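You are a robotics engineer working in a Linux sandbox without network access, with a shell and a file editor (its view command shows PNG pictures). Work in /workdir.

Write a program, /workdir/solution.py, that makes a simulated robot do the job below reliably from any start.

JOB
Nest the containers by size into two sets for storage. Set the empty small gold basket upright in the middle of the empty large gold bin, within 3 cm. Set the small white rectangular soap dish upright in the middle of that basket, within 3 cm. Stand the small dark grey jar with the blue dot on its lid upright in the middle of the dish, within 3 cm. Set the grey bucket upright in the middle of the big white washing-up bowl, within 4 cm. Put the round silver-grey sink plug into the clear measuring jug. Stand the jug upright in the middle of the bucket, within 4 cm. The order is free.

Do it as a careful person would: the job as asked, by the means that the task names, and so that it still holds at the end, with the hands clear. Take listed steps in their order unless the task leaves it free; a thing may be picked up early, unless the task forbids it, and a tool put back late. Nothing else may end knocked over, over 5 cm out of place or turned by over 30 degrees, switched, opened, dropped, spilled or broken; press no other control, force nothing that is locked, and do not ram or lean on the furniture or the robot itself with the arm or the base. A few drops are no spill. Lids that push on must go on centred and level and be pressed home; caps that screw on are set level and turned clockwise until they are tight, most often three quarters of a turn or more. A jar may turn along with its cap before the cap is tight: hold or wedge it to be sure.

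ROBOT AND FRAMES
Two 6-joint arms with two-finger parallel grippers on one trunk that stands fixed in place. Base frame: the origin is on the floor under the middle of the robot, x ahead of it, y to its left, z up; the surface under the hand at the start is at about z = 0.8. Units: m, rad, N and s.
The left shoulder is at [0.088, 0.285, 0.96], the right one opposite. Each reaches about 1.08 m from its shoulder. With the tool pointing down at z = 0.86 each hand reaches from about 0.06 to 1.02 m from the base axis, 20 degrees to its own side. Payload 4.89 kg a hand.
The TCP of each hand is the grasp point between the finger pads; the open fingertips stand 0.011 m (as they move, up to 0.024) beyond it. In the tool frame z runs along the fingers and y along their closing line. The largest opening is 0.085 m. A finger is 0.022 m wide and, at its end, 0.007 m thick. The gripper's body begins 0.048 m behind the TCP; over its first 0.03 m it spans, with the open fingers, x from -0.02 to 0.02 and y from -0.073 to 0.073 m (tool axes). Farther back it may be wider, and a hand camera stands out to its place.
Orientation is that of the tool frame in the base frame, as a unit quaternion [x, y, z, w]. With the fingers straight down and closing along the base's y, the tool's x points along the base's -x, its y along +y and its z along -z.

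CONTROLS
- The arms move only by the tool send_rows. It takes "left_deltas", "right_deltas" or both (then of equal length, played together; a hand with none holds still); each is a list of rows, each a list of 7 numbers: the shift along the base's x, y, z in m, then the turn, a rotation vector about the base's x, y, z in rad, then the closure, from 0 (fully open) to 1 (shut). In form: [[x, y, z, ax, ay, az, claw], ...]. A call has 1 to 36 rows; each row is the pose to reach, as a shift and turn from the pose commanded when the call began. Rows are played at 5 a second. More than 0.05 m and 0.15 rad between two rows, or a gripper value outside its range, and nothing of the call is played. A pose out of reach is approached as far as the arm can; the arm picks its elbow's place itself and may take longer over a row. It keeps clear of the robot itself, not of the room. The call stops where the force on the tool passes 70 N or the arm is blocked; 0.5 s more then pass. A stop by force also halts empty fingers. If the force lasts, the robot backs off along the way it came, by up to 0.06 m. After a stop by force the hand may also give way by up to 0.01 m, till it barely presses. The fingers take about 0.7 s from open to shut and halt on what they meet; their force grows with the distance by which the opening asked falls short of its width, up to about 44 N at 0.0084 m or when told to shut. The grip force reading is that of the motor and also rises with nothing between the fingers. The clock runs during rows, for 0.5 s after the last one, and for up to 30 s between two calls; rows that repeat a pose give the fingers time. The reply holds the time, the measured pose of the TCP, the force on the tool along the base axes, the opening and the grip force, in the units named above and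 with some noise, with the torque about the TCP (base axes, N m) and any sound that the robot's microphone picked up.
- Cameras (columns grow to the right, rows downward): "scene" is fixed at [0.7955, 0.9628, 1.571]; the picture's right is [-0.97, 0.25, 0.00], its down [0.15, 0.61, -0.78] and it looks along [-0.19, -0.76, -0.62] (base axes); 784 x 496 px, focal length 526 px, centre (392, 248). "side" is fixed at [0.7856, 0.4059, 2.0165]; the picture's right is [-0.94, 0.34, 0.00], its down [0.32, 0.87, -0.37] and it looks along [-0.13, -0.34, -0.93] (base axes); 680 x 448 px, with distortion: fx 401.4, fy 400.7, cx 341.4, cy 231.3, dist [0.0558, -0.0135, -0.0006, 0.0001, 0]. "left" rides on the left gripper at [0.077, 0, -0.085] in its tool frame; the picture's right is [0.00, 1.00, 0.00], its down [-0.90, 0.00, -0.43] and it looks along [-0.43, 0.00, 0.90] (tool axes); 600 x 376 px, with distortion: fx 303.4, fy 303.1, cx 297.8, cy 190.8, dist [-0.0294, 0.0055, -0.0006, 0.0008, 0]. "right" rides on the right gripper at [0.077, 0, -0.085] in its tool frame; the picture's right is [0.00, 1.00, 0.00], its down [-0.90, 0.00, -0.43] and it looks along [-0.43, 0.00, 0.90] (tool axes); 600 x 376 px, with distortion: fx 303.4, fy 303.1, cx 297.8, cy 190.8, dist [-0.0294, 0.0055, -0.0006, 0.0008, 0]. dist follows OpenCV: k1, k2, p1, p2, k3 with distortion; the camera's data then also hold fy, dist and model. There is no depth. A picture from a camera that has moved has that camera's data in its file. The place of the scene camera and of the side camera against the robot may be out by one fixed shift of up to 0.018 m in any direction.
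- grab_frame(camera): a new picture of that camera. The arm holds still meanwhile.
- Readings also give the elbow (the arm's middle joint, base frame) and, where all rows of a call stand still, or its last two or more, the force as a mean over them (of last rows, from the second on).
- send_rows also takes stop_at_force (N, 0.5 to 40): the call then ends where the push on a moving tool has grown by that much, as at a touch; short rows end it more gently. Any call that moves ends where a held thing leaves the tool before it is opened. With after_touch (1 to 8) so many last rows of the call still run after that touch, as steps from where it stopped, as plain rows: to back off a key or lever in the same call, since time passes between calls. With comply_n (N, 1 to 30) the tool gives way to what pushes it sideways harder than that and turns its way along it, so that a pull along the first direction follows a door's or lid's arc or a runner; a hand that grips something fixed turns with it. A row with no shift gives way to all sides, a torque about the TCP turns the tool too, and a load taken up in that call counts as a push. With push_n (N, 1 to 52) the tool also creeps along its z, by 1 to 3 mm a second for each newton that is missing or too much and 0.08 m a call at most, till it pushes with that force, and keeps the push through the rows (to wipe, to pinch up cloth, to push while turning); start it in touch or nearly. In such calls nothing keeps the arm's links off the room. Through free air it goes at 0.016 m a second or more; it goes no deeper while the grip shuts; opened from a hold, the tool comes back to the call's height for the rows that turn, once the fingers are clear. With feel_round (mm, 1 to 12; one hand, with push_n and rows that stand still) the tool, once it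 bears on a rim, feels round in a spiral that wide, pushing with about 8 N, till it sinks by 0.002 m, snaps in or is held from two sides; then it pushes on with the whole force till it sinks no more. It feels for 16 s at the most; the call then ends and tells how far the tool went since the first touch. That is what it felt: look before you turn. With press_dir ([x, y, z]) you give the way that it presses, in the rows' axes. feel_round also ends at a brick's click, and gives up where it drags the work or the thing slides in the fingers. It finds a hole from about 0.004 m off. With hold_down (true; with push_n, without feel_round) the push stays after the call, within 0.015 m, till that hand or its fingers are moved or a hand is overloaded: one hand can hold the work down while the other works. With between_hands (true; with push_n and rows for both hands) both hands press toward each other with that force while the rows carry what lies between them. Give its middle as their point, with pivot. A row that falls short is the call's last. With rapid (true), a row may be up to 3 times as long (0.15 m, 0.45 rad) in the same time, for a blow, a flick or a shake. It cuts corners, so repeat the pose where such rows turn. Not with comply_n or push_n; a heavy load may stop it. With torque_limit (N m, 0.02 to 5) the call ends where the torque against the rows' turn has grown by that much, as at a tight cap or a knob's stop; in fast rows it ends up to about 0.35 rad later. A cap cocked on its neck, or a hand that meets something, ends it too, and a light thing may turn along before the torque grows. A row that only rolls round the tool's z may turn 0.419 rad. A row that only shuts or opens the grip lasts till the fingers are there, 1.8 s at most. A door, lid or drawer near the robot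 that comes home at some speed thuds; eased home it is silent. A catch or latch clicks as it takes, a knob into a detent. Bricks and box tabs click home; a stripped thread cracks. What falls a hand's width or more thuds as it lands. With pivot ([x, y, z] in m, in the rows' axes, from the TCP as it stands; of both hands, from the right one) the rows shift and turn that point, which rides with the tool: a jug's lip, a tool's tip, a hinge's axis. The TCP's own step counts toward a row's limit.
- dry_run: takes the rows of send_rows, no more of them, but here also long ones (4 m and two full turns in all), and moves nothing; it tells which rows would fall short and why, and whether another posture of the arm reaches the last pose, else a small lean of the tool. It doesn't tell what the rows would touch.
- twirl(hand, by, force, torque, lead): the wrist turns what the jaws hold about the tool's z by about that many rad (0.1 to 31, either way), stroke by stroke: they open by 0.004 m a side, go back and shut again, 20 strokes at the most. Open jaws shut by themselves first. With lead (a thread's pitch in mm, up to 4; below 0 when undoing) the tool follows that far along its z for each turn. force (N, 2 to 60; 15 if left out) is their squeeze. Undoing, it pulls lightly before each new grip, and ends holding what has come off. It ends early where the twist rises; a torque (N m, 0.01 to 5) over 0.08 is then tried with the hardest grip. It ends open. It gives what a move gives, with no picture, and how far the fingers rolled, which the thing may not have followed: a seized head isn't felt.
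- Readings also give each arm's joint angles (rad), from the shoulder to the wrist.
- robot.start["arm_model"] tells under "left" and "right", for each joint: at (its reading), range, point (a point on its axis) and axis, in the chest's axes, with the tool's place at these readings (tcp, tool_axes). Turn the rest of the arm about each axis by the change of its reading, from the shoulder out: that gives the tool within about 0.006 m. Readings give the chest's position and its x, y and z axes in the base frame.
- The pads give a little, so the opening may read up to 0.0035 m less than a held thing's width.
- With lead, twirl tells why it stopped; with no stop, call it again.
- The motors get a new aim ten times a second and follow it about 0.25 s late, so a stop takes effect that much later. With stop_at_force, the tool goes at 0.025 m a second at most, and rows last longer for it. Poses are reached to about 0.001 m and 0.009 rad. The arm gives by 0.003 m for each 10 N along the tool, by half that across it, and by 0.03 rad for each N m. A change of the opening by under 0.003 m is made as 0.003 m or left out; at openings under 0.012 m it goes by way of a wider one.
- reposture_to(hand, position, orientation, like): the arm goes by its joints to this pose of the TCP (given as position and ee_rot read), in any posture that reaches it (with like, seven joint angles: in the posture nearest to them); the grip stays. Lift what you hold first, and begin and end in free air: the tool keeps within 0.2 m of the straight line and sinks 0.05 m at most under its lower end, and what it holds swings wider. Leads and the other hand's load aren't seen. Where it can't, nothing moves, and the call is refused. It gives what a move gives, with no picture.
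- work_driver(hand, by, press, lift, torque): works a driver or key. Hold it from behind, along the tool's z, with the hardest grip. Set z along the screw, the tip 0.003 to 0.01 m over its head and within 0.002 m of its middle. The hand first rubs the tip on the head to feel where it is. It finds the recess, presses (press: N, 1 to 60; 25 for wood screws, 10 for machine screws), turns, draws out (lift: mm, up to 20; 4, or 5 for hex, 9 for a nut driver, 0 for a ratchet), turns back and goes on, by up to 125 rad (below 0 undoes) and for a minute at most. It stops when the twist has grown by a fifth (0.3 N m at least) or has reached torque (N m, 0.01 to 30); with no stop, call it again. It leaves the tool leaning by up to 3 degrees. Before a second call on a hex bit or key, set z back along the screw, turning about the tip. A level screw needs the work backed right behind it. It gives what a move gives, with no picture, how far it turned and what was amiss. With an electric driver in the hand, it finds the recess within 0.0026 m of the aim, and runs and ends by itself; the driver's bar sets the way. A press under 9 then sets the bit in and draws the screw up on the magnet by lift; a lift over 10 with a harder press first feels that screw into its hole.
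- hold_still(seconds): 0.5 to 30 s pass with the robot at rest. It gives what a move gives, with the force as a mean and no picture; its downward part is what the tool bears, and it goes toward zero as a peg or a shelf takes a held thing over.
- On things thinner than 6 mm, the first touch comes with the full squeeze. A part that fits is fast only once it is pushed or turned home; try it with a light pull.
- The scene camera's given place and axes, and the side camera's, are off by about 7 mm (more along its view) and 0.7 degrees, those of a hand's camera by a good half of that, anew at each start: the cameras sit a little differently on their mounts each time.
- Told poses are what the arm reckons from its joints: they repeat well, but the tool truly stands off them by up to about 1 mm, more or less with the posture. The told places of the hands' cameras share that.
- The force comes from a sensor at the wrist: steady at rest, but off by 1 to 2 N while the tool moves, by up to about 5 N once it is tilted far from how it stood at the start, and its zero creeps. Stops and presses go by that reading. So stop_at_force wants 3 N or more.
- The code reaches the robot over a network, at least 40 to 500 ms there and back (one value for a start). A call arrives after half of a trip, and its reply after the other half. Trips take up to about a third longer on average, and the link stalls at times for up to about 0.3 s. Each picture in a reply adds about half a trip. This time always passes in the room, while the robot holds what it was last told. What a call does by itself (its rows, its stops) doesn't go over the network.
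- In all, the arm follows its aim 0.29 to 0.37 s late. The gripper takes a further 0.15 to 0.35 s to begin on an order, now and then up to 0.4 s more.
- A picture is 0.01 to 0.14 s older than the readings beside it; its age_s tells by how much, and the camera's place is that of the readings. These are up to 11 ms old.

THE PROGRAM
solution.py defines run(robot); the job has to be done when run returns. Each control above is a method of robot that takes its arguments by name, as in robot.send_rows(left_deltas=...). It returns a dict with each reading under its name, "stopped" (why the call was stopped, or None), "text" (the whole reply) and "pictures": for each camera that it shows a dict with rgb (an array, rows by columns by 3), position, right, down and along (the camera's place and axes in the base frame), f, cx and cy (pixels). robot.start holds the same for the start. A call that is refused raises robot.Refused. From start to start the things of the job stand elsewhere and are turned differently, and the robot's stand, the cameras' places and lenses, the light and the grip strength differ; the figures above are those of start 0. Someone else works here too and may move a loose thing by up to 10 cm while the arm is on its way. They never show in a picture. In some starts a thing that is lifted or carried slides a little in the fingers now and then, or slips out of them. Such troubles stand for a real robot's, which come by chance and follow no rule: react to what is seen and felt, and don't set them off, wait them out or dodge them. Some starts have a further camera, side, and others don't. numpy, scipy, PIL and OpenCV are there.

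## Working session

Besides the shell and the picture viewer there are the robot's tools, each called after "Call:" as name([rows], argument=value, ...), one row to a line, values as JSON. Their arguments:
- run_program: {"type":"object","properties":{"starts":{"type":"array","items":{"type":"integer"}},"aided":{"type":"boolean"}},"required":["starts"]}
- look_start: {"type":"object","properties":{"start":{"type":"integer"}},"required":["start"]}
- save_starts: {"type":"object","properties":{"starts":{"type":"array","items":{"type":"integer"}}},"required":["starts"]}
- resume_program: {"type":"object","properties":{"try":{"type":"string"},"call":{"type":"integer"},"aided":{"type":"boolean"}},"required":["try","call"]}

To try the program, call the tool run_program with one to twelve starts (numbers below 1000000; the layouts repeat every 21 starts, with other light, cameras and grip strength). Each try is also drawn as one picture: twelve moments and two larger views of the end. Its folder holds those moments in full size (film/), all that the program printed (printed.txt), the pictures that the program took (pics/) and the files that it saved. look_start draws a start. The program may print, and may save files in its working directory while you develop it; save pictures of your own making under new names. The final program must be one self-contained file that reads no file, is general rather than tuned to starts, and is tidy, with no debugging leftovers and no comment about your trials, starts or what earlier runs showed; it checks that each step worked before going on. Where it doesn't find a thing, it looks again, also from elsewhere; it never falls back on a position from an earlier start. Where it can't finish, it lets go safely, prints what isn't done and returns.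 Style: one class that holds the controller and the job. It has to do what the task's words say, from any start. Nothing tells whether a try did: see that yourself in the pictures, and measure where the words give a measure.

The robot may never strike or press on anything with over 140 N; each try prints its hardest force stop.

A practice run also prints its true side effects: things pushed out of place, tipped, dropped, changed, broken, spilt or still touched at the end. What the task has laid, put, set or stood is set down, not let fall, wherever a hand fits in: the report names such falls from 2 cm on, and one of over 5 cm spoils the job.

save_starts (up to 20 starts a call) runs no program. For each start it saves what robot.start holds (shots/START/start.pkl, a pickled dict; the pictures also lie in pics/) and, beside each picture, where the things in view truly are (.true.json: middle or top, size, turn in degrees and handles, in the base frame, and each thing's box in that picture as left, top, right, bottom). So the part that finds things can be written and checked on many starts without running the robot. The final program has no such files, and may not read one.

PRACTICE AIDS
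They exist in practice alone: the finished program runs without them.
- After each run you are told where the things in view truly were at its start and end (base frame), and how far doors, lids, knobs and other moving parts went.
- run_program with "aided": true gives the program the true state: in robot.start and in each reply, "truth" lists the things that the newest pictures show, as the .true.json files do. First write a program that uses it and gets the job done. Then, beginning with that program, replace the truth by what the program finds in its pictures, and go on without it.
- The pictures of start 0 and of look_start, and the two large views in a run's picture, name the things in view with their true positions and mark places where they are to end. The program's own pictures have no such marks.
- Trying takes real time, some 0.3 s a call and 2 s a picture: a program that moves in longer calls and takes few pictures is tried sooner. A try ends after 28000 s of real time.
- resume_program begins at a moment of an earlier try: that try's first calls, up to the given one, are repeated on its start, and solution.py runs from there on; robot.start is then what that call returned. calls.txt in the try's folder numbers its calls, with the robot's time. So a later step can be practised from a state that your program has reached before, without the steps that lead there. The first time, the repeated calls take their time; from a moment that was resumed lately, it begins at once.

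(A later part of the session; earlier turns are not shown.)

Call:
run_program(starts=[100,101,103,104,105,106,107,108,109,110])

```text
start 100: the program ran to its end; ended at 583 s after 242 calls; force stops 0; side effects: none; picture: runs/019_start100/film.png
truly, at the start (base frame, m): tape basket middle [0.452, 0.458, 0.859], turned -90.0 degrees; party goods bin top [1.0, 0.129, 0.803], turned -91.0 degrees; soap dish middle [0.35, 0.072, 0.81], turned -90.0 degrees; tape basket top [0.452, 0.458, 0.803], turned -90.0 degrees; cleaning putty jar middle [0.5, 0.18, 0.835], turned -90.0 degrees; soap dish top [0.35, 0.072, 0.805], turned -90.0 degrees; bucket middle [0.92, -0.18, 0.932], turned -90.0 degrees; basin top [0.52, -0.23, 0.804], turned -90.0 degrees; plug middle [0.771, -0.597, 0.813], turned -60.0 degrees; measuring jug middle [0.588, 0.056, 0.872], turned 176.0 degrees; bucket top [0.92, -0.18, 0.804], turned -90.0 degrees; bucket handle middle [0.787, -0.18, 1.038], turned to 93.0 degrees (shut 93.0, open -93.0); washing up bowl middle [0.52, -0.23, 0.875], turned -90.0 degrees; cleaning putty jar lid middle [0.5, 0.18, 0.869], turned -90.0 degrees
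truly, at the end (base frame, m): tape basket middle [1.008, 0.118, 0.862], turned 102.0 degrees; party goods bin top [1.0, 0.129, 0.803], turned -91.0 degrees; soap dish middle [1.005, 0.117, 0.816], turned 102.0 degrees; tape basket top [1.008, 0.118, 0.806], turned 102.0 degrees; cleaning putty jar middle [1.006, 0.117, 0.846], turned 148.0 degrees; soap dish top [1.005, 0.117, 0.811], turned 102.0 degrees; bucket middle [0.508, -0.234, 0.936], turned -86.0 degrees; basin top [0.52, -0.23, 0.804], turned -90.0 degrees; plug middle [0.522, -0.255, 0.825], turned -65.0 degrees; measuring jug middle [0.505, -0.249, 0.88], turned 163.0 degrees; bucket top [0.508, -0.234, 0.808], turned -86.0 degrees; bucket handle middle [0.375, -0.243, 1.042], turned to 93.0 degrees (shut 93.0, open -93.0); empty sheet box middle [0.42, -0.52, 0.865], turned -110.0 degrees
truly, parts that move: bucket handle turns from 93 (shut) to -93 (open) degrees: 93 at the start, 93 to 93 on the way, 93 at the end; staple remover handle turns from 0 (shut) to 16 (open) degrees: -0 at the start, -0 to -0 on the way, -0 at the end

start 101: the program ran to its end; ended at 543 s after 226 calls; force stops 0; side effects: none; picture: runs/019_start101/film.png
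truly, at the start (base frame, m): tape basket middle [0.396, 0.458, 0.859], turned -90.0 degrees; party goods bin top [1.0, 0.129, 0.803], turned -91.0 degrees; soap dish middle [0.357, 0.074, 0.81], turned -90.0 degrees; tape basket top [0.396, 0.458, 0.803], turned -90.0 degrees; cleaning putty jar middle [0.5, 0.18, 0.835], turned -90.0 degrees; soap dish top [0.357, 0.074, 0.805], turned -90.0 degrees; bucket middle [0.92, -0.18, 0.932], turned -90.0 degrees; basin top [0.478, -0.25, 0.804], turned -6.0 degrees; plug middle [0.514, -0.509, 0.813], turned -69.0 degrees; measuring jug middle [0.583, 0.067, 0.872], turned 8.0 degrees; bucket top [0.92, -0.18, 0.804], turned -90.0 degrees; washing up bowl middle [0.478, -0.25, 0.875], turned -6.0 degrees; bucket handle middle [0.787, -0.18, 1.038], turned to 93.0 degrees (shut 93.0, open -93.0); cleaning putty jar lid middle [0.5, 0.18, 0.869], turned -90.0 degrees
truly, at the end (base frame, m): tape basket middle [1.004, 0.118, 0.862], turned 102.0 degrees; party goods bin top [1.0, 0.129, 0.803], turned -91.0 degrees; soap dish middle [1.008, 0.118, 0.816], turned 102.0 degrees; tape basket top [1.004, 0.118, 0.806], turned 102.0 degrees; cleaning putty jar middle [1.007, 0.118, 0.846], turned 131.0 degrees; soap dish top [1.008, 0.118, 0.811], turned 102.0 degrees; bucket middle [0.467, -0.251, 0.936], turned -92.0 degrees; basin top [0.478, -0.25, 0.804], turned -6.0 degrees; plug middle [0.451, -0.228, 0.825], turned -1.0 degrees; measuring jug middle [0.468, -0.24, 0.88], turned -18.0 degrees; bucket top [0.467, -0.251, 0.808], turned -92.0 degrees; bucket handle middle [0.334, -0.246, 1.042], turned to 93.0 degrees (shut 93.0, open -93.0); empty sheet box middle [0.42, -0.52, 0.865], turned -110.0 degrees;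 washing up bowl middle [0.478, -0.25, 0.875], turned -6.0 degrees
truly, parts that move: bucket handle turns from 93 (shut) to -93 (open) degrees: 93 at the start, 93 to 93 on the way, 93 at the end; staple remover handle turns from 0 (shut) to 16 (open) degrees: -0 at the start, -0 to -0 on the way, -0 at the end

start 103: the program ran to its end; ended at 583 s after 226 calls; force stops 0; side effects: none; picture: runs/019_start103/film.png
truly, at the start (base frame, m): tape basket middle [0.441, 0.453, 0.859], turned -90.0 degrees; party goods bin top [1.0, 0.23, 0.803], turned -91.0 degrees; soap dish middle [0.361, 0.242, 0.81], turned -90.0 degrees; tape basket top [0.441, 0.453, 0.803], turned -90.0 degrees; cleaning putty jar middle [0.5, 0.28, 0.835], turned -90.0 degrees; soap dish top [0.361, 0.242, 0.805], turned -90.0 degrees; bucket middle [0.92, -0.08, 0.932], turned -90.0 degrees; basin top [0.498, -0.13, 0.804], turned 85.0 degrees; plug middle [0.519, -0.417, 0.813], turned 101.0 degrees; measuring jug middle [0.635, 0.15, 0.872], turned 0.0 degrees; bucket top [0.92, -0.08, 0.804], turned -90.0 degrees; washing up bowl middle [0.498, -0.13, 0.875], turned 85.0 degrees; bucket handle middle [0.787, -0.08, 1.038], turned to 93.0 degrees (shut 93.0, open -93.0); cleaning rag middle [0.62, 0.576, 0.836], its own corners [[0.65, 0.649, 0.806], [0.646, 0.646, 0.805], [0.642, 0.646, 0.804], [0.632, 0.649, 0.804]], 11% lying open; cleaning rag middle [0.633, 0.574, 0.836], its own corners [[0.664, 0.641, 0.805], [0.661, 0.639, 0.804], [0.657, 0.639, 0.804], [0.651, 0.642, 0.807]], 13% lying open; cleaning rag middle [0.645, 0.579, 0.835], its own corners [[0.679, 0.644, 0.805], [0.676, 0.641, 0.804], [0.672, 0.641, 0.804], [0.666, 0.645, 0.806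]], 15% lying open
truly, at the end (base frame, m): tape basket middle [1.002, 0.22, 0.862], turned 102.0 degrees; party goods bin top [1.0, 0.229, 0.803], turned -91.0 degrees; soap dish middle [0.999, 0.218, 0.816], turned 103.0 degrees; tape basket top [1.002, 0.22, 0.806], turned 102.0 degrees; cleaning putty jar middle [1.001, 0.217, 0.846], turned 132.0 degrees; soap dish top [0.999, 0.218, 0.811], turned 103.0 degrees; bucket middle [0.498, -0.13, 0.936], turned -93.0 degrees; basin top [0.498, -0.13, 0.804], turned 85.0 degrees; plug middle [0.484, -0.11, 0.825], turned 149.0 degrees; measuring jug middle [0.499, -0.121, 0.88], turned -20.0 degrees; bucket top [0.498, -0.13, 0.808], turned -93.0 degrees; empty sheet box middle [0.42, -0.42, 0.865], turned -110.0 degrees; bucket handle middle [0.366, -0.122, 1.042], turned to 93.0 degrees (shut 93.0, open -93.0)
truly, parts that move: bucket handle turns from 93 (shut) to -93 (open) degrees: 93 at the start, 93 to 93 on the way, 93 at the end; staple remover handle turns from 0 (shut) to 16 (open) degrees: -0 at the start, -0 to -0 on the way, -0 at the end

start 104: the program ran to its end; ended at 575 s after 226 calls; force stops 0; side effects: none; picture: runs/019_start104/film.png
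truly, at the start (base frame, m): tape basket middle [0.463, 0.421, 0.859], turned -90.0 degrees; party goods bin top [1.0, 0.13, 0.803], turned -91.0 degrees; soap dish middle [0.392, 0.122, 0.81], turned -90.0 degrees; tape basket top [0.463, 0.421, 0.803], turned -90.0 degrees; cleaning putty jar middle [0.5, 0.18, 0.835], turned -90.0 degrees; soap dish top [0.392, 0.122, 0.805], turned -90.0 degrees; bucket middle [0.92, -0.18, 0.932], turned -90.0 degrees; basin top [0.459, -0.211, 0.804], turned 6.0 degrees; plug middle [0.709, -0.571, 0.813], turned -21.0 degrees; measuring jug middle [0.683, 0.055, 0.872], turned 0.0 degrees; bucket top [0.92, -0.18, 0.804], turned -90.0 degrees; cleaning putty jar lid middle [0.5, 0.18, 0.869], turned -90.0 degrees; washing up bowl middle [0.459, -0.211, 0.875], turned 6.0 degrees; bucket handle middle [0.787, -0.18, 1.038], turned to 93.0 degrees (shut 93.0, open -93.0); cleaning rag middle [0.634, 0.221, 0.805], its own corners [[0.57, 0.288, 0.801], [0.569, 0.285, 0.803], [0.566, 0.283, 0.805], [0.575, 0.289, 0.808]], 27% lying open; round dusting brush middle [0.758, 0.16, 0.825], turned -90.0 degrees
truly, at the end (base frame, m): tape basket middle [1.005, 0.118, 0.862], turned 101.0 degrees; party goods bin top [1.0, 0.129, 0.803], turned -91.0 degrees; soap dish middle [1.001, 0.118, 0.816], turned 101.0 degrees; tape basket top [1.005, 0.118, 0.806], turned 101.0 degrees; cleaning putty jar middle [1.002, 0.117, 0.846], turned 131.0 degrees; soap dish top [1.001, 0.118, 0.811], turned 101.0 degrees; bucket middle [0.45, -0.209, 0.936], turned -98.0 degrees; basin top [0.459, -0.211, 0.804], turned 5.0 degrees; plug middle [0.428, -0.214, 0.825], turned -7.0 degrees; measuring jug middle [0.444, -0.219, 0.88], turned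 -19.0 degrees; bucket top [0.45, -0.209, 0.808], turned -98.0 degrees; bucket handle middle [0.318, -0.191, 1.042], turned to 93.0 degrees (shut 93.0, open -93.0); empty sheet box middle [0.42, -0.52, 0.865], turned -110.0 degrees; cleaning rag middle [0.62, 0.476, 0.836], its own corners [[0.65, 0.549, 0.806], [0.646, 0.546, 0.805], [0.642, 0.546, 0.804], [0.632, 0.549, 0.804]], 11% lying open
truly, parts that move: bucket handle turns from 93 (shut) to -93 (open) degrees: 93 at the start, 93 to 93 on the way, 93 at the end; staple remover handle turns from 0 (shut) to 16 (open) degrees: -0 at the start, -0 to -0 on the way, -0 at the end

start 105: the program ran to its end; ended at 577 s after 220 calls; force stops 0; side effects: none; picture: runs/019_start105/film.png
truly, at the start (base frame, m): tape basket middle [0.467, 0.532, 0.859], turned -90.0 degrees; party goods bin top [1.05, 0.229, 0.803], turned -91.0 degrees; soap dish middle [0.381, 0.178, 0.81], turned -90.0 degrees; tape basket top [0.467, 0.532, 0.803], turned -90.0 degrees; cleaning putty jar middle [0.55, 0.28, 0.835], turned -90.0 degrees; soap dish top [0.381, 0.178, 0.805], turned -90.0 degrees; bucket middle [0.97, -0.08, 0.932], turned -90.0 degrees; basin top [0.565, -0.184, 0.804], turned 179.0 degrees; plug middle [0.786, -0.487, 0.813], turned 134.0 degrees; measuring jug middle [0.685, 0.15, 0.872], turned 0.0 degrees; bucket top [0.97, -0.08, 0.804], turned -90.0 degrees; cleaning putty jar lid middle [0.55, 0.28, 0.869], turned -90.0 degrees; washing up bowl middle [0.565, -0.184, 0.875], turned 179.0 degrees; cleaning rag middle [0.684, 0.321, 0.805], its own corners [[0.62, 0.388, 0.801], [0.619, 0.384, 0.803], [0.616, 0.383, 0.805], [0.625, 0.389, 0.808]], 27% lying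 open
truly, at the end (base frame, m): tape basket middle [1.052, 0.217, 0.862], turned 102.0 degrees; party goods bin top [1.05, 0.229, 0.803], turned -91.0 degrees; soap dish middle [1.056, 0.217, 0.816], turned 102.0 degrees; tape basket top [1.052, 0.217, 0.806], turned 102.0 degrees; cleaning putty jar middle [1.057, 0.216, 0.846], turned 132.0 degrees; soap dish top [1.056, 0.217, 0.811], turned 102.0 degrees; bucket middle [0.563, -0.182, 0.936], turned -91.0 degrees; basin top [0.565, -0.184, 0.804], turned 179.0 degrees; plug middle [0.556, -0.164, 0.825], turned 111.0 degrees; measuring jug middle [0.569, -0.169, 0.88], turned -24.0 degrees; bucket top [0.563, -0.182, 0.808], turned -91.0 degrees; bucket handle middle [0.43, -0.18, 1.042], turned to 93.0 degrees (shut 93.0, open -93.0); empty sheet box middle [0.47, -0.42, 0.865], turned -110.0 degrees
truly, parts that move: bucket handle turns from 93 (shut) to -93 (open) degrees: 93 at the start, 93 to 93 on the way, 93 at the end; staple remover handle turns from 0 (shut) to 16 (open) degrees: -0 at the start, -0 to -0 on the way, -0 at the end

start 106: the program ran to its end; ended at 613 s after 225 calls; force stops 0; side effects: none; picture: runs/019_start106/film.png
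truly, at the start (base frame, m): tape basket middle [0.405, 0.341, 0.859], turned -90.0 degrees; party goods bin top [1.0, 0.129, 0.803], turned -91.0 degrees; soap dish middle [0.45, 0.042, 0.81], turned -90.0 degrees; tape basket top [0.405, 0.341, 0.803], turned -90.0 degrees; cleaning putty jar middle [0.5, 0.18, 0.835], turned -90.0 degrees; soap dish top [0.45, 0.042, 0.805], turned -90.0 degrees; bucket middle [0.92, -0.18, 0.932], turned -90.0 degrees; basin top [0.509, -0.254, 0.804], turned -179.0 degrees; plug middle [0.716, -0.575, 0.813], turned -97.0 degrees; measuring jug middle [0.609, 0.045, 0.872], turned 10.0 degrees; bucket top [0.92, -0.18, 0.804], turned -90.0 degrees; cleaning putty jar lid middle [0.5, 0.18, 0.869], turned -90.0 degrees; washing up bowl middle [0.509, -0.254, 0.875], turned -179.0 degrees; cleaning rag middle [0.634, 0.221, 0.805], its own corners [[0.57, 0.288, 0.801], [0.569, 0.284, 0.803], [0.566, 0.283, 0.805], [0.575, 0.289, 0.808]], 27% lying open
truly, at the end (base frame, m): tape basket middle [1.007, 0.118, 0.862], turned 102.0 degrees; party goods bin top [1.0, 0.129, 0.803], turned -91.0 degrees; soap dish middle [1.003, 0.117, 0.816], turned 102.0 degrees; tape basket top [1.007, 0.118, 0.806], turned 102.0 degrees; cleaning putty jar middle [1.004, 0.115, 0.846], turned 118.0 degrees; soap dish top [1.003, 0.117, 0.811], turned 102.0 degrees; bucket middle [0.504, -0.252, 0.936], turned -100.0 degrees; basin top [0.509, -0.254, 0.804], turned -179.0 degrees; plug middle [0.488, -0.237, 0.825], turned -69.0 degrees; measuring jug middle [0.505, -0.241, 0.88], turned -14.0 degrees; bucket top [0.504, -0.252, 0.808], turned -100.0 degrees; bucket handle middle [0.373, -0.228, 1.042], turned to 93.0 degrees (shut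 93.0, open -93.0); empty sheet box middle [0.42, -0.52, 0.865], turned -110.0 degrees; washing up bowl middle [0.509, -0.254, 0.875], turned -179.0 degrees; cleaning rag middle [0.62, 0.476, 0.836], its own corners [[0.65, 0.549, 0.806], [0.646, 0.546, 0.805], [0.642, 0.546, 0.804], [0.632, 0.549, 0.804]], 11% lying open
truly, parts that move: bucket handle turns from 93 (shut) to -93 (open) degrees: 93 at the start, 93 to 93 on the way, 93 at the end; staple remover handle turns from 0 (shut) to 16 (open) degrees: -0 at the start, -0 to -0 on the way, -0 at the end

start 107: the program ran to its end; ended at 655 s after 253 calls; force stops 0; side effects: none; picture: runs/019_start107/film.png
truly, at the start (base frame, m): tape basket middle [0.484, 0.436, 0.859], turned -90.0 degrees; party goods bin top [1.05, 0.18, 0.803], turned -91.0 degrees; soap dish middle [0.392, 0.209, 0.81], turned -90.0 degrees; tape basket top [0.484, 0.436, 0.803], turned -90.0 degrees; cleaning putty jar middle [0.55, 0.23, 0.835], turned -90.0 degrees; soap dish top [0.392, 0.209, 0.805], turned -90.0 degrees; bucket middle [0.941, -0.125, 0.932], turned -3.0 degrees; basin top [0.558, -0.165, 0.804], turned 172.0 degrees; plug middle [0.747, -0.491, 0.813], turned 4.0 degrees; measuring jug middle [0.685, 0.1, 0.872], turned 0.0 degrees; bucket top [0.941, -0.125, 0.804], turned -3.0 degrees; washing up bowl middle [0.558, -0.165, 0.875], turned 172.0 degrees; cleaning putty jar lid middle [0.55, 0.23, 0.869], turned -90.0 degrees
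truly, at the end (base frame, m): tape basket middle [1.058, 0.168, 0.862], turned 102.0 degrees; party goods bin top [1.05, 0.179, 0.803], turned -91.0 degrees; soap dish middle [1.061, 0.169, 0.816], turned 102.0 degrees; tape basket top [1.058, 0.168, 0.806], turned 102.0 degrees; cleaning putty jar middle [1.06, 0.168, 0.846], turned 118.0 degrees; soap dish top [1.061, 0.169, 0.811], turned 102.0 degrees; bucket middle [0.557, -0.173, 0.936], turned 5.0 degrees; basin top [0.558, -0.165, 0.804], turned 172.0 degrees; plug middle [0.545, -0.155, 0.825], turned 38.0 degrees; measuring jug middle [0.559, -0.16, 0.88], turned -15.0 degrees; bucket top [0.557, -0.173, 0.808], turned 5.0 degrees; bucket handle middle [0.568, -0.305, 1.042], turned to 93.0 degrees (shut 93.0, open -93.0); empty sheet box middle [0.47, -0.47, 0.865], turned -110.0 degrees
truly, parts that move: bucket handle turns from 93 (shut) to -93 (open) degrees: 93 at the start, 93 to 93 on the way, 93 at the end; staple remover handle turns from 0 (shut) to 16 (open) degrees: -0 at the start, -0 to -0 on the way, -0 at the end

start 108: the program ran to its end; ended at 605 s after 227 calls; force stops 0; side effects: none; picture: runs/019_start108/film.png
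truly, at the start (base frame, m): tape basket middle [0.503, 0.438, 0.859], turned -90.0 degrees; party goods bin top [1.05, 0.129, 0.803], turned -91.0 degrees; soap dish middle [0.478, 0.06, 0.81], turned -90.0 degrees; tape basket top [0.503, 0.438, 0.803], turned -90.0 degrees; cleaning putty jar middle [0.55, 0.18, 0.835], turned -90.0 degrees; soap dish top [0.478, 0.06, 0.805], turned -90.0 degrees; bucket middle [0.97, -0.18, 0.932], turned -90.0 degrees; basin top [0.549, -0.274, 0.804], turned -175.0 degrees; plug middle [0.752, -0.572, 0.813], turned -34.0 degrees; measuring jug middle [0.654, -0.007, 0.872], turned -176.0 degrees; bucket top [0.97, -0.18, 0.804], turned -90.0 degrees; cleaning putty jar lid middle [0.55, 0.18, 0.869], turned -90.0 degrees; washing up bowl middle [0.549, -0.274, 0.875], turned -175.0 degrees; bucket handle middle [0.837, -0.18, 1.038], turned to 93.0 degrees (shut 93.0, open -93.0); cleaning rag middle [0.684, 0.221, 0.805], its own corners [[0.62, 0.288, 0.801], [0.619, 0.284, 0.803], [0.616, 0.283, 0.805], [0.625, 0.289, 0.808]], 27% lying open; round dusting brush middle [0.808, 0.16, 0.825], turned -90.0 degrees
truly, at the end (base frame, m): tape basket middle [1.055, 0.118, 0.862], turned 101.0 degrees; party goods bin top [1.05, 0.129, 0.803], turned -91.0 degrees; soap dish middle [1.051, 0.117, 0.816], turned 102.0 degrees; tape basket top [1.055, 0.118, 0.806], turned 101.0 degrees; cleaning putty jar middle [1.052, 0.118, 0.846], turned 131.0 degrees; soap dish top [1.051, 0.117, 0.811], turned 102.0 degrees; bucket middle [0.546, -0.272, 0.936], turned -100.0 degrees; basin top [0.549, -0.274, 0.804], turned -175.0 degrees; plug middle [0.557, -0.291, 0.825], turned -9.0 degrees; measuring jug middle [0.54,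 -0.283, 0.88], turned 152.0 degrees; bucket top [0.546, -0.272, 0.808], turned -100.0 degrees; bucket handle middle [0.415, -0.249, 1.042], turned to 93.0 degrees (shut 93.0, open -93.0); empty sheet box middle [0.47, -0.52, 0.865], turned -110.0 degrees; washing up bowl middle [0.549, -0.274, 0.875], turned -175.0 degrees
truly, parts that move: bucket handle turns from 93 (shut) to -93 (open) degrees: 93 at the start, 93 to 93 on the way, 93 at the end; staple remover handle turns from 0 (shut) to 16 (open) degrees: -0 at the start, -0 to -0 on the way, -0 at the end

start 109: the program ran to its end; ended at 635 s after 246 calls; force stops 0; side effects: none; picture: runs/019_start109/film.png
truly, at the start (base frame, m): tape basket middle [0.505, 0.48, 0.859], turned -90.0 degrees; party goods bin top [1.05, 0.179, 0.803], turned -91.0 degrees; soap dish middle [0.437, 0.146, 0.81], turned -90.0 degrees; tape basket top [0.505, 0.48, 0.803], turned -90.0 degrees; cleaning putty jar middle [0.55, 0.23, 0.835], turned -90.0 degrees; soap dish top [0.437, 0.146, 0.805], turned -90.0 degrees; bucket middle [0.97, -0.13, 0.932], turned -90.0 degrees; basin top [0.517, -0.187, 0.804], turned 86.0 degrees; plug middle [0.572, -0.443, 0.813], turned 20.0 degrees; measuring jug middle [0.639, 0.101, 0.872], turned 5.0 degrees; bucket top [0.97, -0.13, 0.804], turned -90.0 degrees; cleaning putty jar lid middle [0.55, 0.23, 0.869], turned -90.0 degrees; washing up bowl middle [0.517, -0.187, 0.875], turned 86.0 degrees; cleaning rag middle [0.684, 0.271, 0.805], its own corners [[0.62, 0.338, 0.801], [0.619, 0.334, 0.803], [0.616, 0.333, 0.805], [0.625, 0.339, 0.808]], 27% lying open; bucket handle middle [0.837, -0.13, 1.038], turned to 93.0 degrees (shut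 93.0, open -93.0)
truly, at the end (base frame, m): tape basket middle [1.057, 0.169, 0.862], turned 102.0 degrees; party goods bin top [1.05, 0.179, 0.803], turned -91.0 degrees; soap dish middle [1.052, 0.169, 0.816], turned 102.0 degrees; tape basket top [1.057, 0.169, 0.806], turned 102.0 degrees; cleaning putty jar middle [1.051, 0.168, 0.846], turned 131.0 degrees; soap dish top [1.052, 0.169, 0.811], turned 102.0 degrees; bucket middle [0.512, -0.186, 0.936], turned -94.0 degrees; basin top [0.517, -0.187, 0.804], turned 86.0 degrees; plug middle [0.488, -0.19, 0.825], turned 1.0 degrees; measuring jug middle [0.507, -0.195, 0.88], turned -17.0 degrees; bucket top [0.512, -0.186, 0.808], turned -94.0 degrees; bucket handle middle [0.379, -0.177, 1.042], turned to 93.0 degrees (shut 93.0, open -93.0); empty sheet box middle [0.47, -0.47, 0.865], turned -110.0 degrees
truly, parts that move: bucket handle turns from 93 (shut) to -93 (open) degrees: 93 at the start, 93 to 93 on the way, 93 at the end; staple remover handle turns from 0 (shut) to 16 (open) degrees: -0 at the start, -0 to -0 on the way, -0 at the end

start 110: the program ran to its end; ended at 659 s after 276 calls; force stops 0; side effects: none; picture: runs/019_start110/film.png
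truly, at the start (base frame, m): tape basket middle [0.439, 0.374, 0.859], turned -90.0 degrees; party goods bin top [1.0, 0.129, 0.803], turned -91.0 degrees; soap dish middle [0.357, 0.051, 0.81], turned -90.0 degrees; tape basket top [0.439, 0.374, 0.803], turned -90.0 degrees; cleaning putty jar middle [0.5, 0.18, 0.835], turned -90.0 degrees; soap dish top [0.357, 0.051, 0.805], turned -90.0 degrees; bucket middle [0.92, -0.18, 0.932], turned -90.0 degrees; basin top [0.467, -0.244, 0.804], turned 176.0 degrees; plug middle [0.503, -0.482, 0.813], turned -84.0 degrees; measuring jug middle [0.635, 0.05, 0.872], turned 0.0 degrees; bucket top [0.92, -0.18, 0.804], turned -90.0 degrees; bucket handle middle [0.787, -0.18, 1.038], turned to 93.0 degrees (shut 93.0, open -93.0); cleaning putty jar lid middle [0.5, 0.18, 0.869], turned -90.0 degrees; washing up bowl middle [0.467, -0.244, 0.875], turned 176.0 degrees; cleaning rag middle [0.634, 0.221, 0.805], its own corners [[0.57, 0.288, 0.801], [0.569, 0.284, 0.803], [0.566, 0.283, 0.805], [0.575, 0.289, 0.808]], 27% lying open; cleaning rag middle [0.62, 0.476, 0.836], its own corners [[0.65, 0.549, 0.806], [0.646, 0.546, 0.805], [0.642, 0.546, 0.804], [0.632, 0.549, 0.804]], 11% lying open
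truly, at the end (base frame, m): tape basket middle [0.999, 0.116, 0.862], turned 101.0 degrees; party goods bin top [1.0, 0.129, 0.803], turned -91.0 degrees; soap dish middle [1.003, 0.116, 0.816], turned 101.0 degrees; tape basket top [0.999, 0.116, 0.806], turned 101.0 degrees; cleaning putty jar middle [1.0, 0.111, 0.846], turned 130.0 degrees; soap dish top [1.003, 0.116, 0.811], turned 101.0 degrees; bucket middle [0.454, -0.247, 0.936], turned -89.0 degrees; basin top [0.467, -0.244, 0.804], turned 176.0 degrees; plug middle [0.438, -0.225, 0.825], turned 1.0 degrees; measuring jug middle [0.452, -0.239, 0.88], turned -16.0 degrees; bucket top [0.454, -0.247, 0.808], turned -89.0 degrees; bucket handle middle [0.321, -0.249, 1.042], turned to 93.0 degrees (shut 93.0, open -93.0); empty sheet box middle [0.42, -0.52, 0.865], turned -110.0 degrees; washing up bowl middle [0.467, -0.244, 0.875], turned 176.0 degrees
truly, parts that move: bucket handle turns from 93 (shut) to -93 (open) degrees: 93 at the start, 93 to 93 on the way, 93 at the end; staple remover handle turns from 0 (shut) to 16 (open) degrees: -0 at the start, -0 to -0 on the way, -0 at the end
```

```bash
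cd /workdir; ls runs | tail -15; cmp solution.py dev/final_a.py && echo same; for s in 100 101 103 104 105 106 107 108 109 110; do echo "== $s"; wc -l runs/019_start$s/calls.txt; cat runs/019_start$s/printed.txt | head -20; done
```

```text
018_start49
018_start50
018_start51
018_start53
018_start54
019_start100
019_start101
019_start103
019_start104
019_start105
019_start106
019_start107
019_start108
019_start109
019_start110
same
== 100
242 runs/019_start100/calls.txt
== 101
226 runs/019_start101/calls.txt
== 103
226 runs/019_start103/calls.txt
== 104
226 runs/019_start104/calls.txt
== 105
220 runs/019_start105/calls.txt
== 106
225 runs/019_start106/calls.txt
== 107
253 runs/019_start107/calls.txt
== 108
227 runs/019_start108/calls.txt
== 109
246 runs/019_start109/calls.txt
== 110
276 runs/019_start110/calls.txt
```

```bash
cd /workdir; head -40 runs/019_start110/calls.txt | cut -c1-220; ls runs/019_start110
```

```text
1 2.6 s send_rows
2 6.6 s send_rows
3 6.7 s grab_frame
4 10.8 s send_rows
5 10.9 s grab_frame
6 13.2 s send_rows
7 13.3 s grab_frame
8 16.9 s send_rows
9 17.0 s grab_frame
10 20.7 s send_rows
11 21.1 s grab_frame
12 29.9 s send_rows
13 33.5 s send_rows
14 33.6 s grab_frame
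15 37.4 s send_rows
16 37.5 s grab_frame
17 40.2 s send_rows
18 40.3 s grab_frame
19 46.0 s send_rows
20 46.2 s grab_frame
21 49.5 s send_rows
22 49.6 s grab_frame
23 81.8 s send_rows
24 81.9 s grab_frame
25 83.8 s send_rows
26 84.0 s grab_frame
27 86.2 s send_rows
28 86.2 s grab_frame
29 90.8 s send_rows
30 90.9 s grab_frame
31 93.1 s send_rows
32 93.2 s grab_frame
33 95.3 s send_rows
34 95.5 s grab_frame
35 100.5 s send_rows
36 103.1 s send_rows
37 103.2 s grab_frame
38 107.8 s send_rows
39 109.4 s send_rows
40 109.5 s grab_frame
calls.txt
film
film.png
pics
printed.txt
solution.py
```

```bash
cd /workdir; for s in 100 101 103 104 105 106 107 108 109 110; do echo "== $s"; grep -vE "s (send_rows|grab_frame|hold_still|dry_run)$" runs/019_start$s/calls.txt | cut -c1-200; done
```

```text
== 100
== 101
== 103
== 104
== 105
== 106
== 107
== 108
== 109
== 110
```

```bash
cd /workdir; sed -n 1,420p solution.py
```

```text
"""Nests the containers on the table into two sets.

Things are found by matching their outlines in the hand cameras' pictures. Each one is then taken,
carried over what stands on the way, lowered till it is felt to stand, and looked at again.

A hand's pose is (x, y, z, yaw, lean, roll). At no lean and no roll the fingers point down and
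close across the yaw heading, with the camera behind them; lean tips them toward that heading and
roll to its left. A thing's pose is (x, y, yaw). A grasp is a hand's pose in a thing's frame.
"""
from contextlib import contextmanager
from itertools import combinations, product
from typing import NamedTuple

import cv2
import numpy as np
from scipy.optimize import least_squares
from scipy.spatial import cKDTree
from scipy.spatial.distance import cdist
from scipy.spatial.transform import Rotation

TABLE = 0.8
WORK_AREA = (0.22, -0.72), (1.15, 0.68)
SIDE = {'left': 1, 'right': -1}
FULL_OPENING = 0.085
FINGERS_DOWN = Rotation.from_quat([0, 1, 0, 0])
CAMERA_ON_TOOL = np.array([0.077, 0.0, -0.085])
SIGHT_LEAN = 0.27       # angle from the fingers to the middle of the picture's unhidden part
ARM_LENGTH = 0.817      # from the shoulder to the wrist's inner joint
WRIST_OFFSET = 0.1271   # of the wrist's outer joints from the plane of the arm
WRIST_RANGE = 3.0
SWING_RANGE = 0.5       # swung out farther, an arm's shoulder sweeps over the table's edge
AMPLE_ROOM = 0.025
ROWS_PER_CALL = 36
MOST_TRIES = 8


# Geometry

def wrap(angle):
    return (angle + np.pi) % (2 * np.pi) - np.pi


def unit(angle):
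    return np.stack([np.cos(angle), np.sin(angle)], -1)


def turned(points, angle):
    """Points (..., 2 or 3) turned about the vertical."""
    out = np.array(points, float)
    c, s = np.cos(angle), np.sin(angle)
    out[..., :2] = out[..., :2] @ np.array([[c, s], [-s, c]])
    return out


def outline(length, width=None, corner=None, spout=0.0, shift=0.0, spacing=0.003):
    """Points round a circle or a rounded rectangle (half sizes), with a spout toward -x, shifted along x."""
    width, corner = width or length, corner or length
    count = max(3, round(corner * np.pi / 2 / spacing))
    points = []
    for quarter in range(4):
        along, across = (length, width) if quarter % 2 == 0 else (width, length)
        straight = np.arange(corner - across + spacing / 2, across - corner, spacing)
        arc = [along - corner, across - corner] + corner * unit((np.arange(count) + 0.5) / count * np.pi / 2)
        points.append(turned(np.r_[np.c_[np.full(len(straight), along), straight], arc], quarter * np.pi / 2))
    points = np.concatenate(points)
    off_spout = np.abs(np.arctan2(points[:, 1], -points[:, 0]))
    return points * (1 + spout / length * np.exp(-(off_spout / 0.34) ** 1.5))[:, None] + [shift, 0]


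def girdle(start, end, radius=0.027):
    """The heights and the outline of a band over a cylinder that lies along x."""
    points = outline((end - start) / 2, radius, 0.002, shift=(end + start) / 2)
    return radius + np.sqrt(np.maximum(radius ** 2 - points[:, 1] ** 2, 0)), points


def depth_inside(rim, pose, points):
    """How far each point lies inside an outline at a pose; below 0 outside it."""
    rim = (turned(rim, pose[2]) + pose[:2]).astype(np.float32)
    return np.array([cv2.pointPolygonTest(rim, (x, y), True) for x, y in points[:, :2]])


def with_columns(points):
    """The points, and more under each of them down to the table."""
    stacked = np.concatenate([points - [0, 0, drop] for drop in np.arange(0, 0.3, 0.015)])
    return stacked[stacked[:, 2] > TABLE]


# The things and the steps

class Thing(NamedTuple):
    hand: str               # the hand that looks at it and carries it
    walls: list             # (outline at the top, its share at the foot, height), the main wall first
    floor: float = 0        # height of the floor inside, if it is a container
    eye: float = 1.25       # height to look at it from
    slant: float = 0.25     # of the two side views
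    watch: tuple = None     # slant from which the idle hand watches it, where its load would hide it


class Step(NamedTuple):
    into: str
    within: tuple           # offsets along and across the container that count as its middle
    to_take: float          # opening of the hand
    to_release: float
    widths: tuple           # least and greatest opening of a good hold
    touch: float            # force that ends the set-down
    yaws: tuple             # of the hand against the container, in degrees
    aside: tuple = (0,)     # shifts of the thing away from the hand's side, to make room for the knuckles
    sag: float = 0          # angle by which the thing droops in the hold


ANY_YAW = tuple(range(0, 360, 15))

THINGS = {  # smallest first
    'jar': Thing('left', [(outline(0.029), 1, 0.075)]),
    'plug': Thing('right', [(outline(0.034), 1, 0.027)], eye=1.27),
    'dish': Thing('left', [(outline(0.063, 0.043, 0.012), 1, 0.02)], floor=0.005),
    'jug': Thing('right', [(outline(0.06, spout=0.012), 1, 0.145),
                           (outline(0.02, 0.011, 0.011, shift=0.082), 1, 0.132)], floor=0.007),
    'basket': Thing('left', [(outline(0.118, 0.089, 0.02), 0.885, 0.118), (outline(0.1225, 0.093, 0.025), 0.9, 0.118)],
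                    floor=0.003),
    'bucket': Thing('right', [(outline(0.129), 0.735, 0.265), (outline(0.15), 0.75, 0.265)],
                    floor=0.004, eye=1.38, slant=0.22),
    'bin': Thing('left', [(outline(0.16, 0.137, 0.025), 0.885, 0.158), (outline(0.166, 0.141, 0.03), 0.9, 0.158)],
                 floor=0.003, eye=1.32, watch=(-0.35, -0.75)),
    'bowl': Thing('right', [(outline(0.161, 0.141, 0.063), 0.85, 0.15), (outline(0.18, 0.16, 0.08), 0.8, 0.15)],
                  floor=0.004, eye=1.34, slant=0.5, watch=(0.1, 0.85)),
}

STEPS = {  # in their order
    'dish': Step('basket', within=(0.023, 0.023), to_take=0.03, to_release=0.02, widths=(0.002, 0.012), touch=5,
                 yaws=(90, 270), aside=(0.004, 0.011, 0.018)),
    'jar': Step('dish', within=(0.024, 0.013), to_take=0.085, to_release=0.082, widths=(0.048, 0.07), touch=4.5,
                yaws=ANY_YAW),
    'plug': Step('jug', within=(0.035, 0.035), to_take=0.04, to_release=0.029, widths=(0.012, 0.025), touch=4,
                 yaws=(90, 270)),
    'bucket': Step('bowl', within=(0.031, 0.031), to_take=0.06, to_release=0.045, widths=(0.002, 0.016), touch=7.5,
                   yaws=ANY_YAW),
    'jug': Step('bucket', within=(0.033, 0.033), to_take=0.035, to_release=0.018, widths=(0.002, 0.012), touch=6,
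                yaws=ANY_YAW, aside=(0.02,)),
    'basket': Step('bin', within=(0.024, 0.024), to_take=0.04, to_release=0.022, widths=(0.002, 0.014), touch=7.5,
                   yaws=(-13, -7, 0, 7, 13, 167, 173, 180, 187, 193), aside=(0.012,), sag=0.19),
}

# How each form of a thing looks: (cue, weight, height over its foot, outline). A clear match scores about 1.
LOOKS = {
    'jar': [('line', 0.6, 0.075, outline(0.0285)),
            ('cooler', 0.2, 0.075, outline(0.029)),
            ('lighter', 0.2, 0.075, outline(0.013)),
            ('cooler', 0.25, 0.075, outline(0.014)),
            ('line', 0.4, 0.075, outline(0.0135))],
    'toppled jar': [('lighter', 0.33, *girdle(-0.013, 0.0197)),
                    ('cooler', 0.27, *girdle(-0.028, 0.02)),
                    ('lighter', -0.2, *girdle(-0.035, -0.013)),
                    ('cooler', 0.2, *girdle(-0.028, -0.013)),
                    ('lighter', -0.2, *girdle(0.02, 0.04, 0.029))],
    'plug': [('cooler', 0.45, 0.004, outline(0.034)),
             ('line', 0.7, 0.003, outline(0.034)),
             ('line', 0.7, 0.011, outline(0.027)),
             ('line', 0.4, 0.021, outline(0.01))],
    'dish': [('lighter', 0.3, 0.017, outline(0.063, 0.043, 0.012)),
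             ('lighter', -0.3, 0.017, outline(0.0585, 0.0385, 0.008)),
             ('cooler', 0.35, 0.017, outline(0.0635, 0.0435, 0.012)),
             ('line', 0.6, 0.017, outline(0.063, 0.043, 0.012))],
    'jug': [('line', 2.0, 0.145, outline(0.0575, spout=0.0125)),
            ('line', 0.8, 0.003, outline(0.049)),
            ('lighter', 0.2, 0.01, outline(0.047)),
            ('line', 0.3, 0.126, outline(0.005, 0.011, 0.005, shift=0.093)),
            ('line', 0.3, 0.04, outline(0.006, 0.011, 0.006, shift=0.093))],
    'basket': [('line', 0.9, 0.117, outline(0.1215, 0.092, 0.024)),
               ('cooler', -0.35, 0.116, outline(0.1185, 0.089, 0.021)),
               ('line', 0.7, 0.003, outline(0.1065, 0.0785, 0.012)),
               ('lighter', 0.4, 0.004, outline(0.106, 0.078, 0.012)),
               ('busy', -0.6, 0.003, outline(0.08, 0.055, 0.02))],
    'bucket': [('cooler', 0.4, 0.263, outline(0.138, spout=0.008)),
               ('line', 1.1, 0.262, outline(0.1372, spout=0.008)),
               ('lighter', -0.3, 0.251, outline(0.1292, spout=0.006)),
               ('line', 0.9, 0.251, outline(0.1292, spout=0.006)),
               ('lighter', 0.35, 0.238, outline(0.009, 0.046, 0.005, shift=0.147))],
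    'bin': [('line', 0.9, 0.157, outline(0.165, 0.14, 0.029)),
            ('cooler', -0.4, 0.157, outline(0.1635, 0.1385, 0.028)),
            ('line', 0.6, 0.003, outline(0.1395, 0.123, 0.012)),
            ('lighter', 0.35, 0.004, outline(0.1395, 0.123, 0.012)),
            ('busy', -0.6, 0.003, outline(0.08, 0.07, 0.02))],
    'bowl': [('lighter', 0.35, 0.148, outline(0.179, 0.159, 0.08)),
             ('cooler', 0.35, 0.148, outline(0.179, 0.159, 0.08)),
             ('line', 0.7, 0.148, outline(0.179, 0.159, 0.08)),
             ('line', 0.7, 0.148, outline(0.1615, 0.1415, 0.063))],
}

# The yaws, in degrees, at which each form is sought.
TURNS = {'jar': [0], 'toppled jar': range(0, 360, 10), 'plug': [0], 'dish': range(0, 180, 6), 'jug': range(0, 360, 15),
         'basket': range(0, 180, 5), 'bucket': range(0, 360, 8), 'bin': range(0, 180, 5), 'bowl': range(0, 180, 5)}

# Views that cover the table: the spot to look at, the camera's height and slant, and the hand's yaw.
SURVEY = {
    'right': [((0.65, -0.45), 1.32, (0, 0), -1.6),
              ((0.52, -0.3), 1.38, (0, 0), 0),
              ((0.88, -0.22), 1.38, (-0.45, -0.1), 0.3),
              ((0.62, 0.0), 1.32, (0, -0.15), 1.6),
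              ((0.85, -0.22), 1.36, (0, 0), 3.0)],
    'left': [((0.6, 0.25), 1.32, (0, 0), 1.4),
             ((0.45, 0.4), 1.38, (0, 0), 0),
             ((0.88, 0.2), 1.36, (-0.45, 0.1), -0.2),
             ((0.88, 0.22), 1.34, (0, 0), -2.8),
             ((0.5, 0.15), 1.32, (0, 0.2), -1.6)],
}


def forms(kind):
    return [form for form in (kind, 'toppled ' + kind) if form in LOOKS]


def surface(kind, pose, foot):
    """Points all over the walls of a thing."""
    rings = []
    for rim, taper, height in THINGS[kind].walls:
        for share in np.linspace(0, 1, int(height / 0.015) + 2):
            ring = turned(rim[::2], pose[2]) * (taper + (1 - taper) * share) + pose[:2]
            rings.append(np.c_[ring, np.full(len(ring), foot + height * share)])
    return np.concatenate(rings)


def pinches(kind):
    """Places to pinch a container's wall: cost, the wall's bearing and distance, shift along it, height, lean, roll."""
    if kind == 'dish':
        for bearing, distance, room in (90, 0.0405, 0.036), (0, 0.0605, 0.016), (180, 0.0605, 0.016):
            for along, lean in product(np.linspace(-room, room, 5), (-0.14, -0.3)):
                cost = 20 * abs(along) + abs(bearing - 90) / 90 + 4 * abs(lean + 0.14)
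                yield cost, bearing, distance, along, 0.033, lean, 0
    elif kind == 'basket':
        for along, lean in product((0, 0.02), (-0.44, -0.52, -0.6, -0.7)):
            yield 10 * along - 3 * lean, 90, 0.089, along, 0.107, lean, 0
    elif kind == 'jug':
        for bearing, lean in product((40, 60, 90), (-0.17, -0.27)):
            yield bearing / 150, bearing, 0.0585, 0, 0.136, lean, 0.07
    else:
        # The bucket is held on the half that its bail leaves free.
        for bearing, lean in product((107, 125, 143), (0, 0.3, 0.45, 0.6, -0.3, -0.6)):
            tilt = abs(lean)
            cost = abs(bearing - 125) / 100 + tilt
            yield cost, bearing, 0.129 + tilt / 300, 0, 0.235 + tilt / 60, lean, 0.15 + 0.22 * tilt


def grasps(form):
    """The ways to hold a thing, each with a cost."""
    if form == 'toppled jar':
        # A hand that leans over the lid can stand the jar up; a steeper one can only fetch it from a tight spot.
        for lean in 0.45, 0.6, 0.75, -0.75, -0.9:
            yield abs(lean - 0.7) / 2, np.array([0.007, 0, 0.03, np.pi * (lean > 0), lean, 0])
        for yaw, lean in product((0, np.pi), (-0.15, -0.3)):
            yield 5, np.array([0, 0, 0.03, yaw, lean, 0])
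    elif form in ('jar', 'plug'):
        # The jar is held by its sides, the plug by its knob between the fingertips.
        for yaw, lean in product(np.radians(ANY_YAW), np.linspace(-0.64, 0.64, 9)):
            if form == 'jar':
                yield 3 * abs(lean), np.r_[0, 0, 0.04 + 0.01 * abs(lean), yaw, lean, 0]
            else:
                yield 3 * abs(lean), np.r_[-0.021 * np.sin(lean) * unit(yaw), 0.04, yaw, lean, 0]
    else:
        for cost, bearing, distance, along, height, lean, roll in pinches(form):
            for normal, sense in product(np.radians([bearing, -bearing]), (1, -1)):
                yaw = normal + sense * np.pi / 2
                yield cost, np.r_[distance * unit(normal) + along * unit(yaw), height, yaw, lean, sense * roll]


# The arms and the hands

def orientation(pose):
    pose = np.asarray(pose)
    return Rotation.from_euler('ZXY', pose[..., [3, 5, 4]] * [1, 1, -1]) * FINGERS_DOWN


def at_height(pose, height):
    return np.r_[pose[:2], height, pose[3:]]


def backed_off(pose):
    """The pose from which the fingers go straight in to the given one."""
    return np.r_[pose[:3] - orientation(pose).apply([0, 0, 0.075]), pose[3:]]


def shoulder(hand):
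    return np.array([0.06, 0.42 * SIDE[hand], 0.96])


def arm_heading(hand, point):
    """Where the arm points when its wrist is over a point."""
    x, y = (point[..., :2] - shoulder(hand)[:2]).T
    return np.arctan2(y, x) + SIDE[hand] * np.arcsin(np.minimum(WRIST_OFFSET / np.hypot(x, y), 1))


def wrist_turn(hand, pose):
    return wrap(pose[..., 3] - arm_heading(hand, pose))


def wrist_joints(hand, pose):
    """The middles of the wrist's three joints, from the hand inward."""
    outer = pose[:3] - orientation(pose).apply([0, 0, 0.2421])
    across = np.r_[unit(arm_heading(hand, outer) + np.pi / 2), 0]
    link = np.cross(pose[:3] - outer, across)
    middle = outer - 0.1 * link / np.linalg.norm(link)
    return np.array([outer, middle, middle + WRIST_OFFSET * SIDE[hand] * across])


def arm_margins(hand, pose):
    """What the arm has to spare at a pose: reach outward and inward (m), turn of the wrist, swing."""
    outer, middle, inner = wrist_joints(hand, pose)
    heading = arm_heading(hand, outer)
    ahead, left, _ = orientation(pose).inv().apply(middle - outer)
    return (ARM_LENGTH - np.linalg.norm(inner - shoulder(hand)), (outer - shoulder(hand))[:2] @ unit(heading) - 0.2,
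            WRIST_RANGE - abs(np.arctan2(left, ahead)), SWING_RANGE - SIDE[hand] * heading)


def within_reach(hand, pose):
    """The pose, drawn in toward the shoulder as far as the arm needs."""
    pose = np.array(pose)
    while (spare := arm_margins(hand, pose)[0]) < 0.004:
        pose[:2] -= unit(arm_heading(hand, pose)) * (0.005 - spare)
    return pose


def hand_boxes(opening):
    """The hand as boxes in the tool frame, by their lower and upper corners: fingers, body, camera."""
    tip = 0.024 - 0.013 * (opening / FULL_OPENING) ** 2
    back = np.linspace(-tip, 0.092, 21)
    middle = (back[1:] + back[:-1]) / 2
    half = np.interp(middle, [-tip, 0.012, 0.027, 0.06, 0.072, 0.092],
                     np.array([0.009, 0.014, 0.03, 0.061, 0.061, 0.044])
                     + opening * np.array([0.5, 0.5, 0.5, 0.15, 0.13, 0.3]))
    thick = np.interp(middle, [0.012, 0.025], [0.012, 0.018])
    return (np.r_[np.c_[-thick, -half, -back[1:]], [[-0.04, -0.042, -0.25], [-0.055, -0.022, -0.128]]],
            np.r_[np.c_[thick, half, -back[:-1]], [[0.04, 0.042, -0.068], [0.107, 0.022, -0.083]]])


def clearance(pose, opening, points):
    """How near the hand comes to any of the points on its way in to a pose, up to AMPLE_ROOM."""
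    low, high = hand_boxes(opening)
    way = np.linspace(pose[:3], backed_off(pose)[:3], 4)
    points = points[np.linalg.norm(points[:, :2] - pose[:2], axis=1) < 0.25]
    local = np.concatenate([points - spot for spot in (*way, way[-1] + [0, 0, 0.05])]) @ orientation(pose).as_matrix()
    local = local[np.all((local > low.min(0) - AMPLE_ROOM) & (local < high.max(0) + AMPLE_ROOM), 1), None]
    return np.sqrt(np.sum((local - np.clip(local, low, high)) ** 2, 2).min(initial=AMPLE_ROOM ** 2))


# Pictures

def project(view, points):
    local = (points - view['position']) @ view['axes'] @ view['lens'].T
    return local[..., :2] / np.maximum(local[..., 2:], 1e-3)


def on_plane(view, pixels, height):
    rays = np.c_[pixels, np.ones(len(pixels))] @ np.linalg.inv(view['lens']).T @ view['axes'].T
    return view['position'] + rays * ((height - view['position'][2]) / rays[:, 2:])


def plane_to_picture(view, low, cell, height):
    """The homography from a map of a level plane (rows along x, columns along y) to the picture."""
    plane = np.column_stack([[0, cell, 0], [cell, 0, 0], np.r_[low, height] - view['position']])
    return view['lens'] @ view['axes'].T @ plane


def warp(image, homography, shape):
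    return cv2.warpPerspective(image, homography, (shape[1], shape[0]), flags=cv2.INTER_LINEAR | cv2.WARP_INVERSE_MAP)


def blur(image, width):
    return cv2.GaussianBlur(image, (0, 0), width)


def level_gradient(view, image):
    """The picture's gradient, pointed the way that it would run on a level plane."""
    du, dv = (cv2.Sobel(image, cv2.CV_32F, k, 1 - k) / 8 for k in (1, 0))
    v, u = np.indices(image.shape)
    normal = np.dstack([du, dv, -du * u - dv * v]) @ (view['lens'] @ view['axes'].T)[:, :2]
    return (normal * (np.hypot(du, dv) / (np.linalg.norm(normal, axis=2) + 1e-9))[..., None]).astype(np.float32)


def edge_cues(view, colour):
    """Where a picture gets lighter or cooler, where lines run in it (by twice their angle) and where it is busy."""
    light = level_gradient(view, blur(colour.mean(2), 0.7))
    cool = level_gradient(view, blur(colour[..., 2] - colour[..., 0], 1.0))
    light_power, cool_power = (np.sum(g * g, 2, keepdims=True) for g in (light, cool))
    line = sum(np.dstack([g[..., 0] ** 2 - g[..., 1] ** 2, 2 * g[..., 0] * g[..., 1]]) for g in (light, cool))
    line /= light_power + cool_power + 0.02 ** 2
    return {'lighter': light / np.sqrt(light_power + 0.03 ** 2), 'cooler': cool / np.sqrt(cool_power + 0.025 ** 2),
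            'line': blur(line, 0.8) - blur(line, 5), 'busy': light_power / (light_power + 0.04 ** 2)}


def hidden_by(view, solids, margin):
    """The view without what some solids cover, each given by points all round it, and a margin in pixels."""
    cover = np.zeros_like(view['free'])
    for points in solids:
        ahead = points[(points - view['position']) @ view['axes'][:, 2] > 0.01]
        if len(ahead) > 2:
            cv2.fillConvexPoly(cover, cv2.convexHull(project(view, ahead).astype(np.int32)), 1)
    free = view['free'] * (1 - cv2.dilate(cover, np.ones((2 * margin + 1,) * 2)))
    return {**view, 'free': free, 'cues': {name: cue * free[..., None] for name, cue in view['cues'].items()}}


def make_view(picture, pose, opening):
    """An undistorted picture with its camera, its cues and the part of it that the fingers leave free."""
    lens = np.array([[picture['f'], 0, picture['cx']], [0, picture.get('fy', picture['f']), picture['cy']], [0, 0, 1]])
    distortion, shape = np.array(picture.get('dist', np.zeros(5)), float), picture['rgb'].shape[:2]
    maps = cv2.initUndistortRectifyMap(lens, distortion, None, lens, shape[::-1], cv2.CV_32F)
    colour = np.log(picture['rgb'].astype(np.float32) + 16)
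    colour = cv2.remap(colour, *maps, cv2.INTER_CUBIC, borderMode=cv2.BORDER_REPLICATE)
    view = {'lens': lens, 'position': np.array(picture['position']), 'tone': colour.mean(2),
            'axes': np.column_stack([picture['right'], picture['down'], picture['along']]),
            'free': np.ones(shape, np.float32)}
    view['cues'] = edge_cues(view, colour)
    fingers = [list(product((low[0], high[0]), (side * opening / 2, side * high[1]), (low[2], high[2])))
               for low, high in zip(*hand_boxes(opening)) if high[2] > -0.06 for side in (1, -1)]
    return hidden_by(view, [orientation(pose).apply(box) + pose[:3] for box in fingers], 7)


def remounted(view, error):
    """The view with its camera shifted and turned on its mount by the six given figures."""
    return {**view, 'position': view['position'] + view['axes'] @ error[:3],
            'axes': view['axes'] @ Rotation.from_rotvec(error[3:]).as_matrix()}
```

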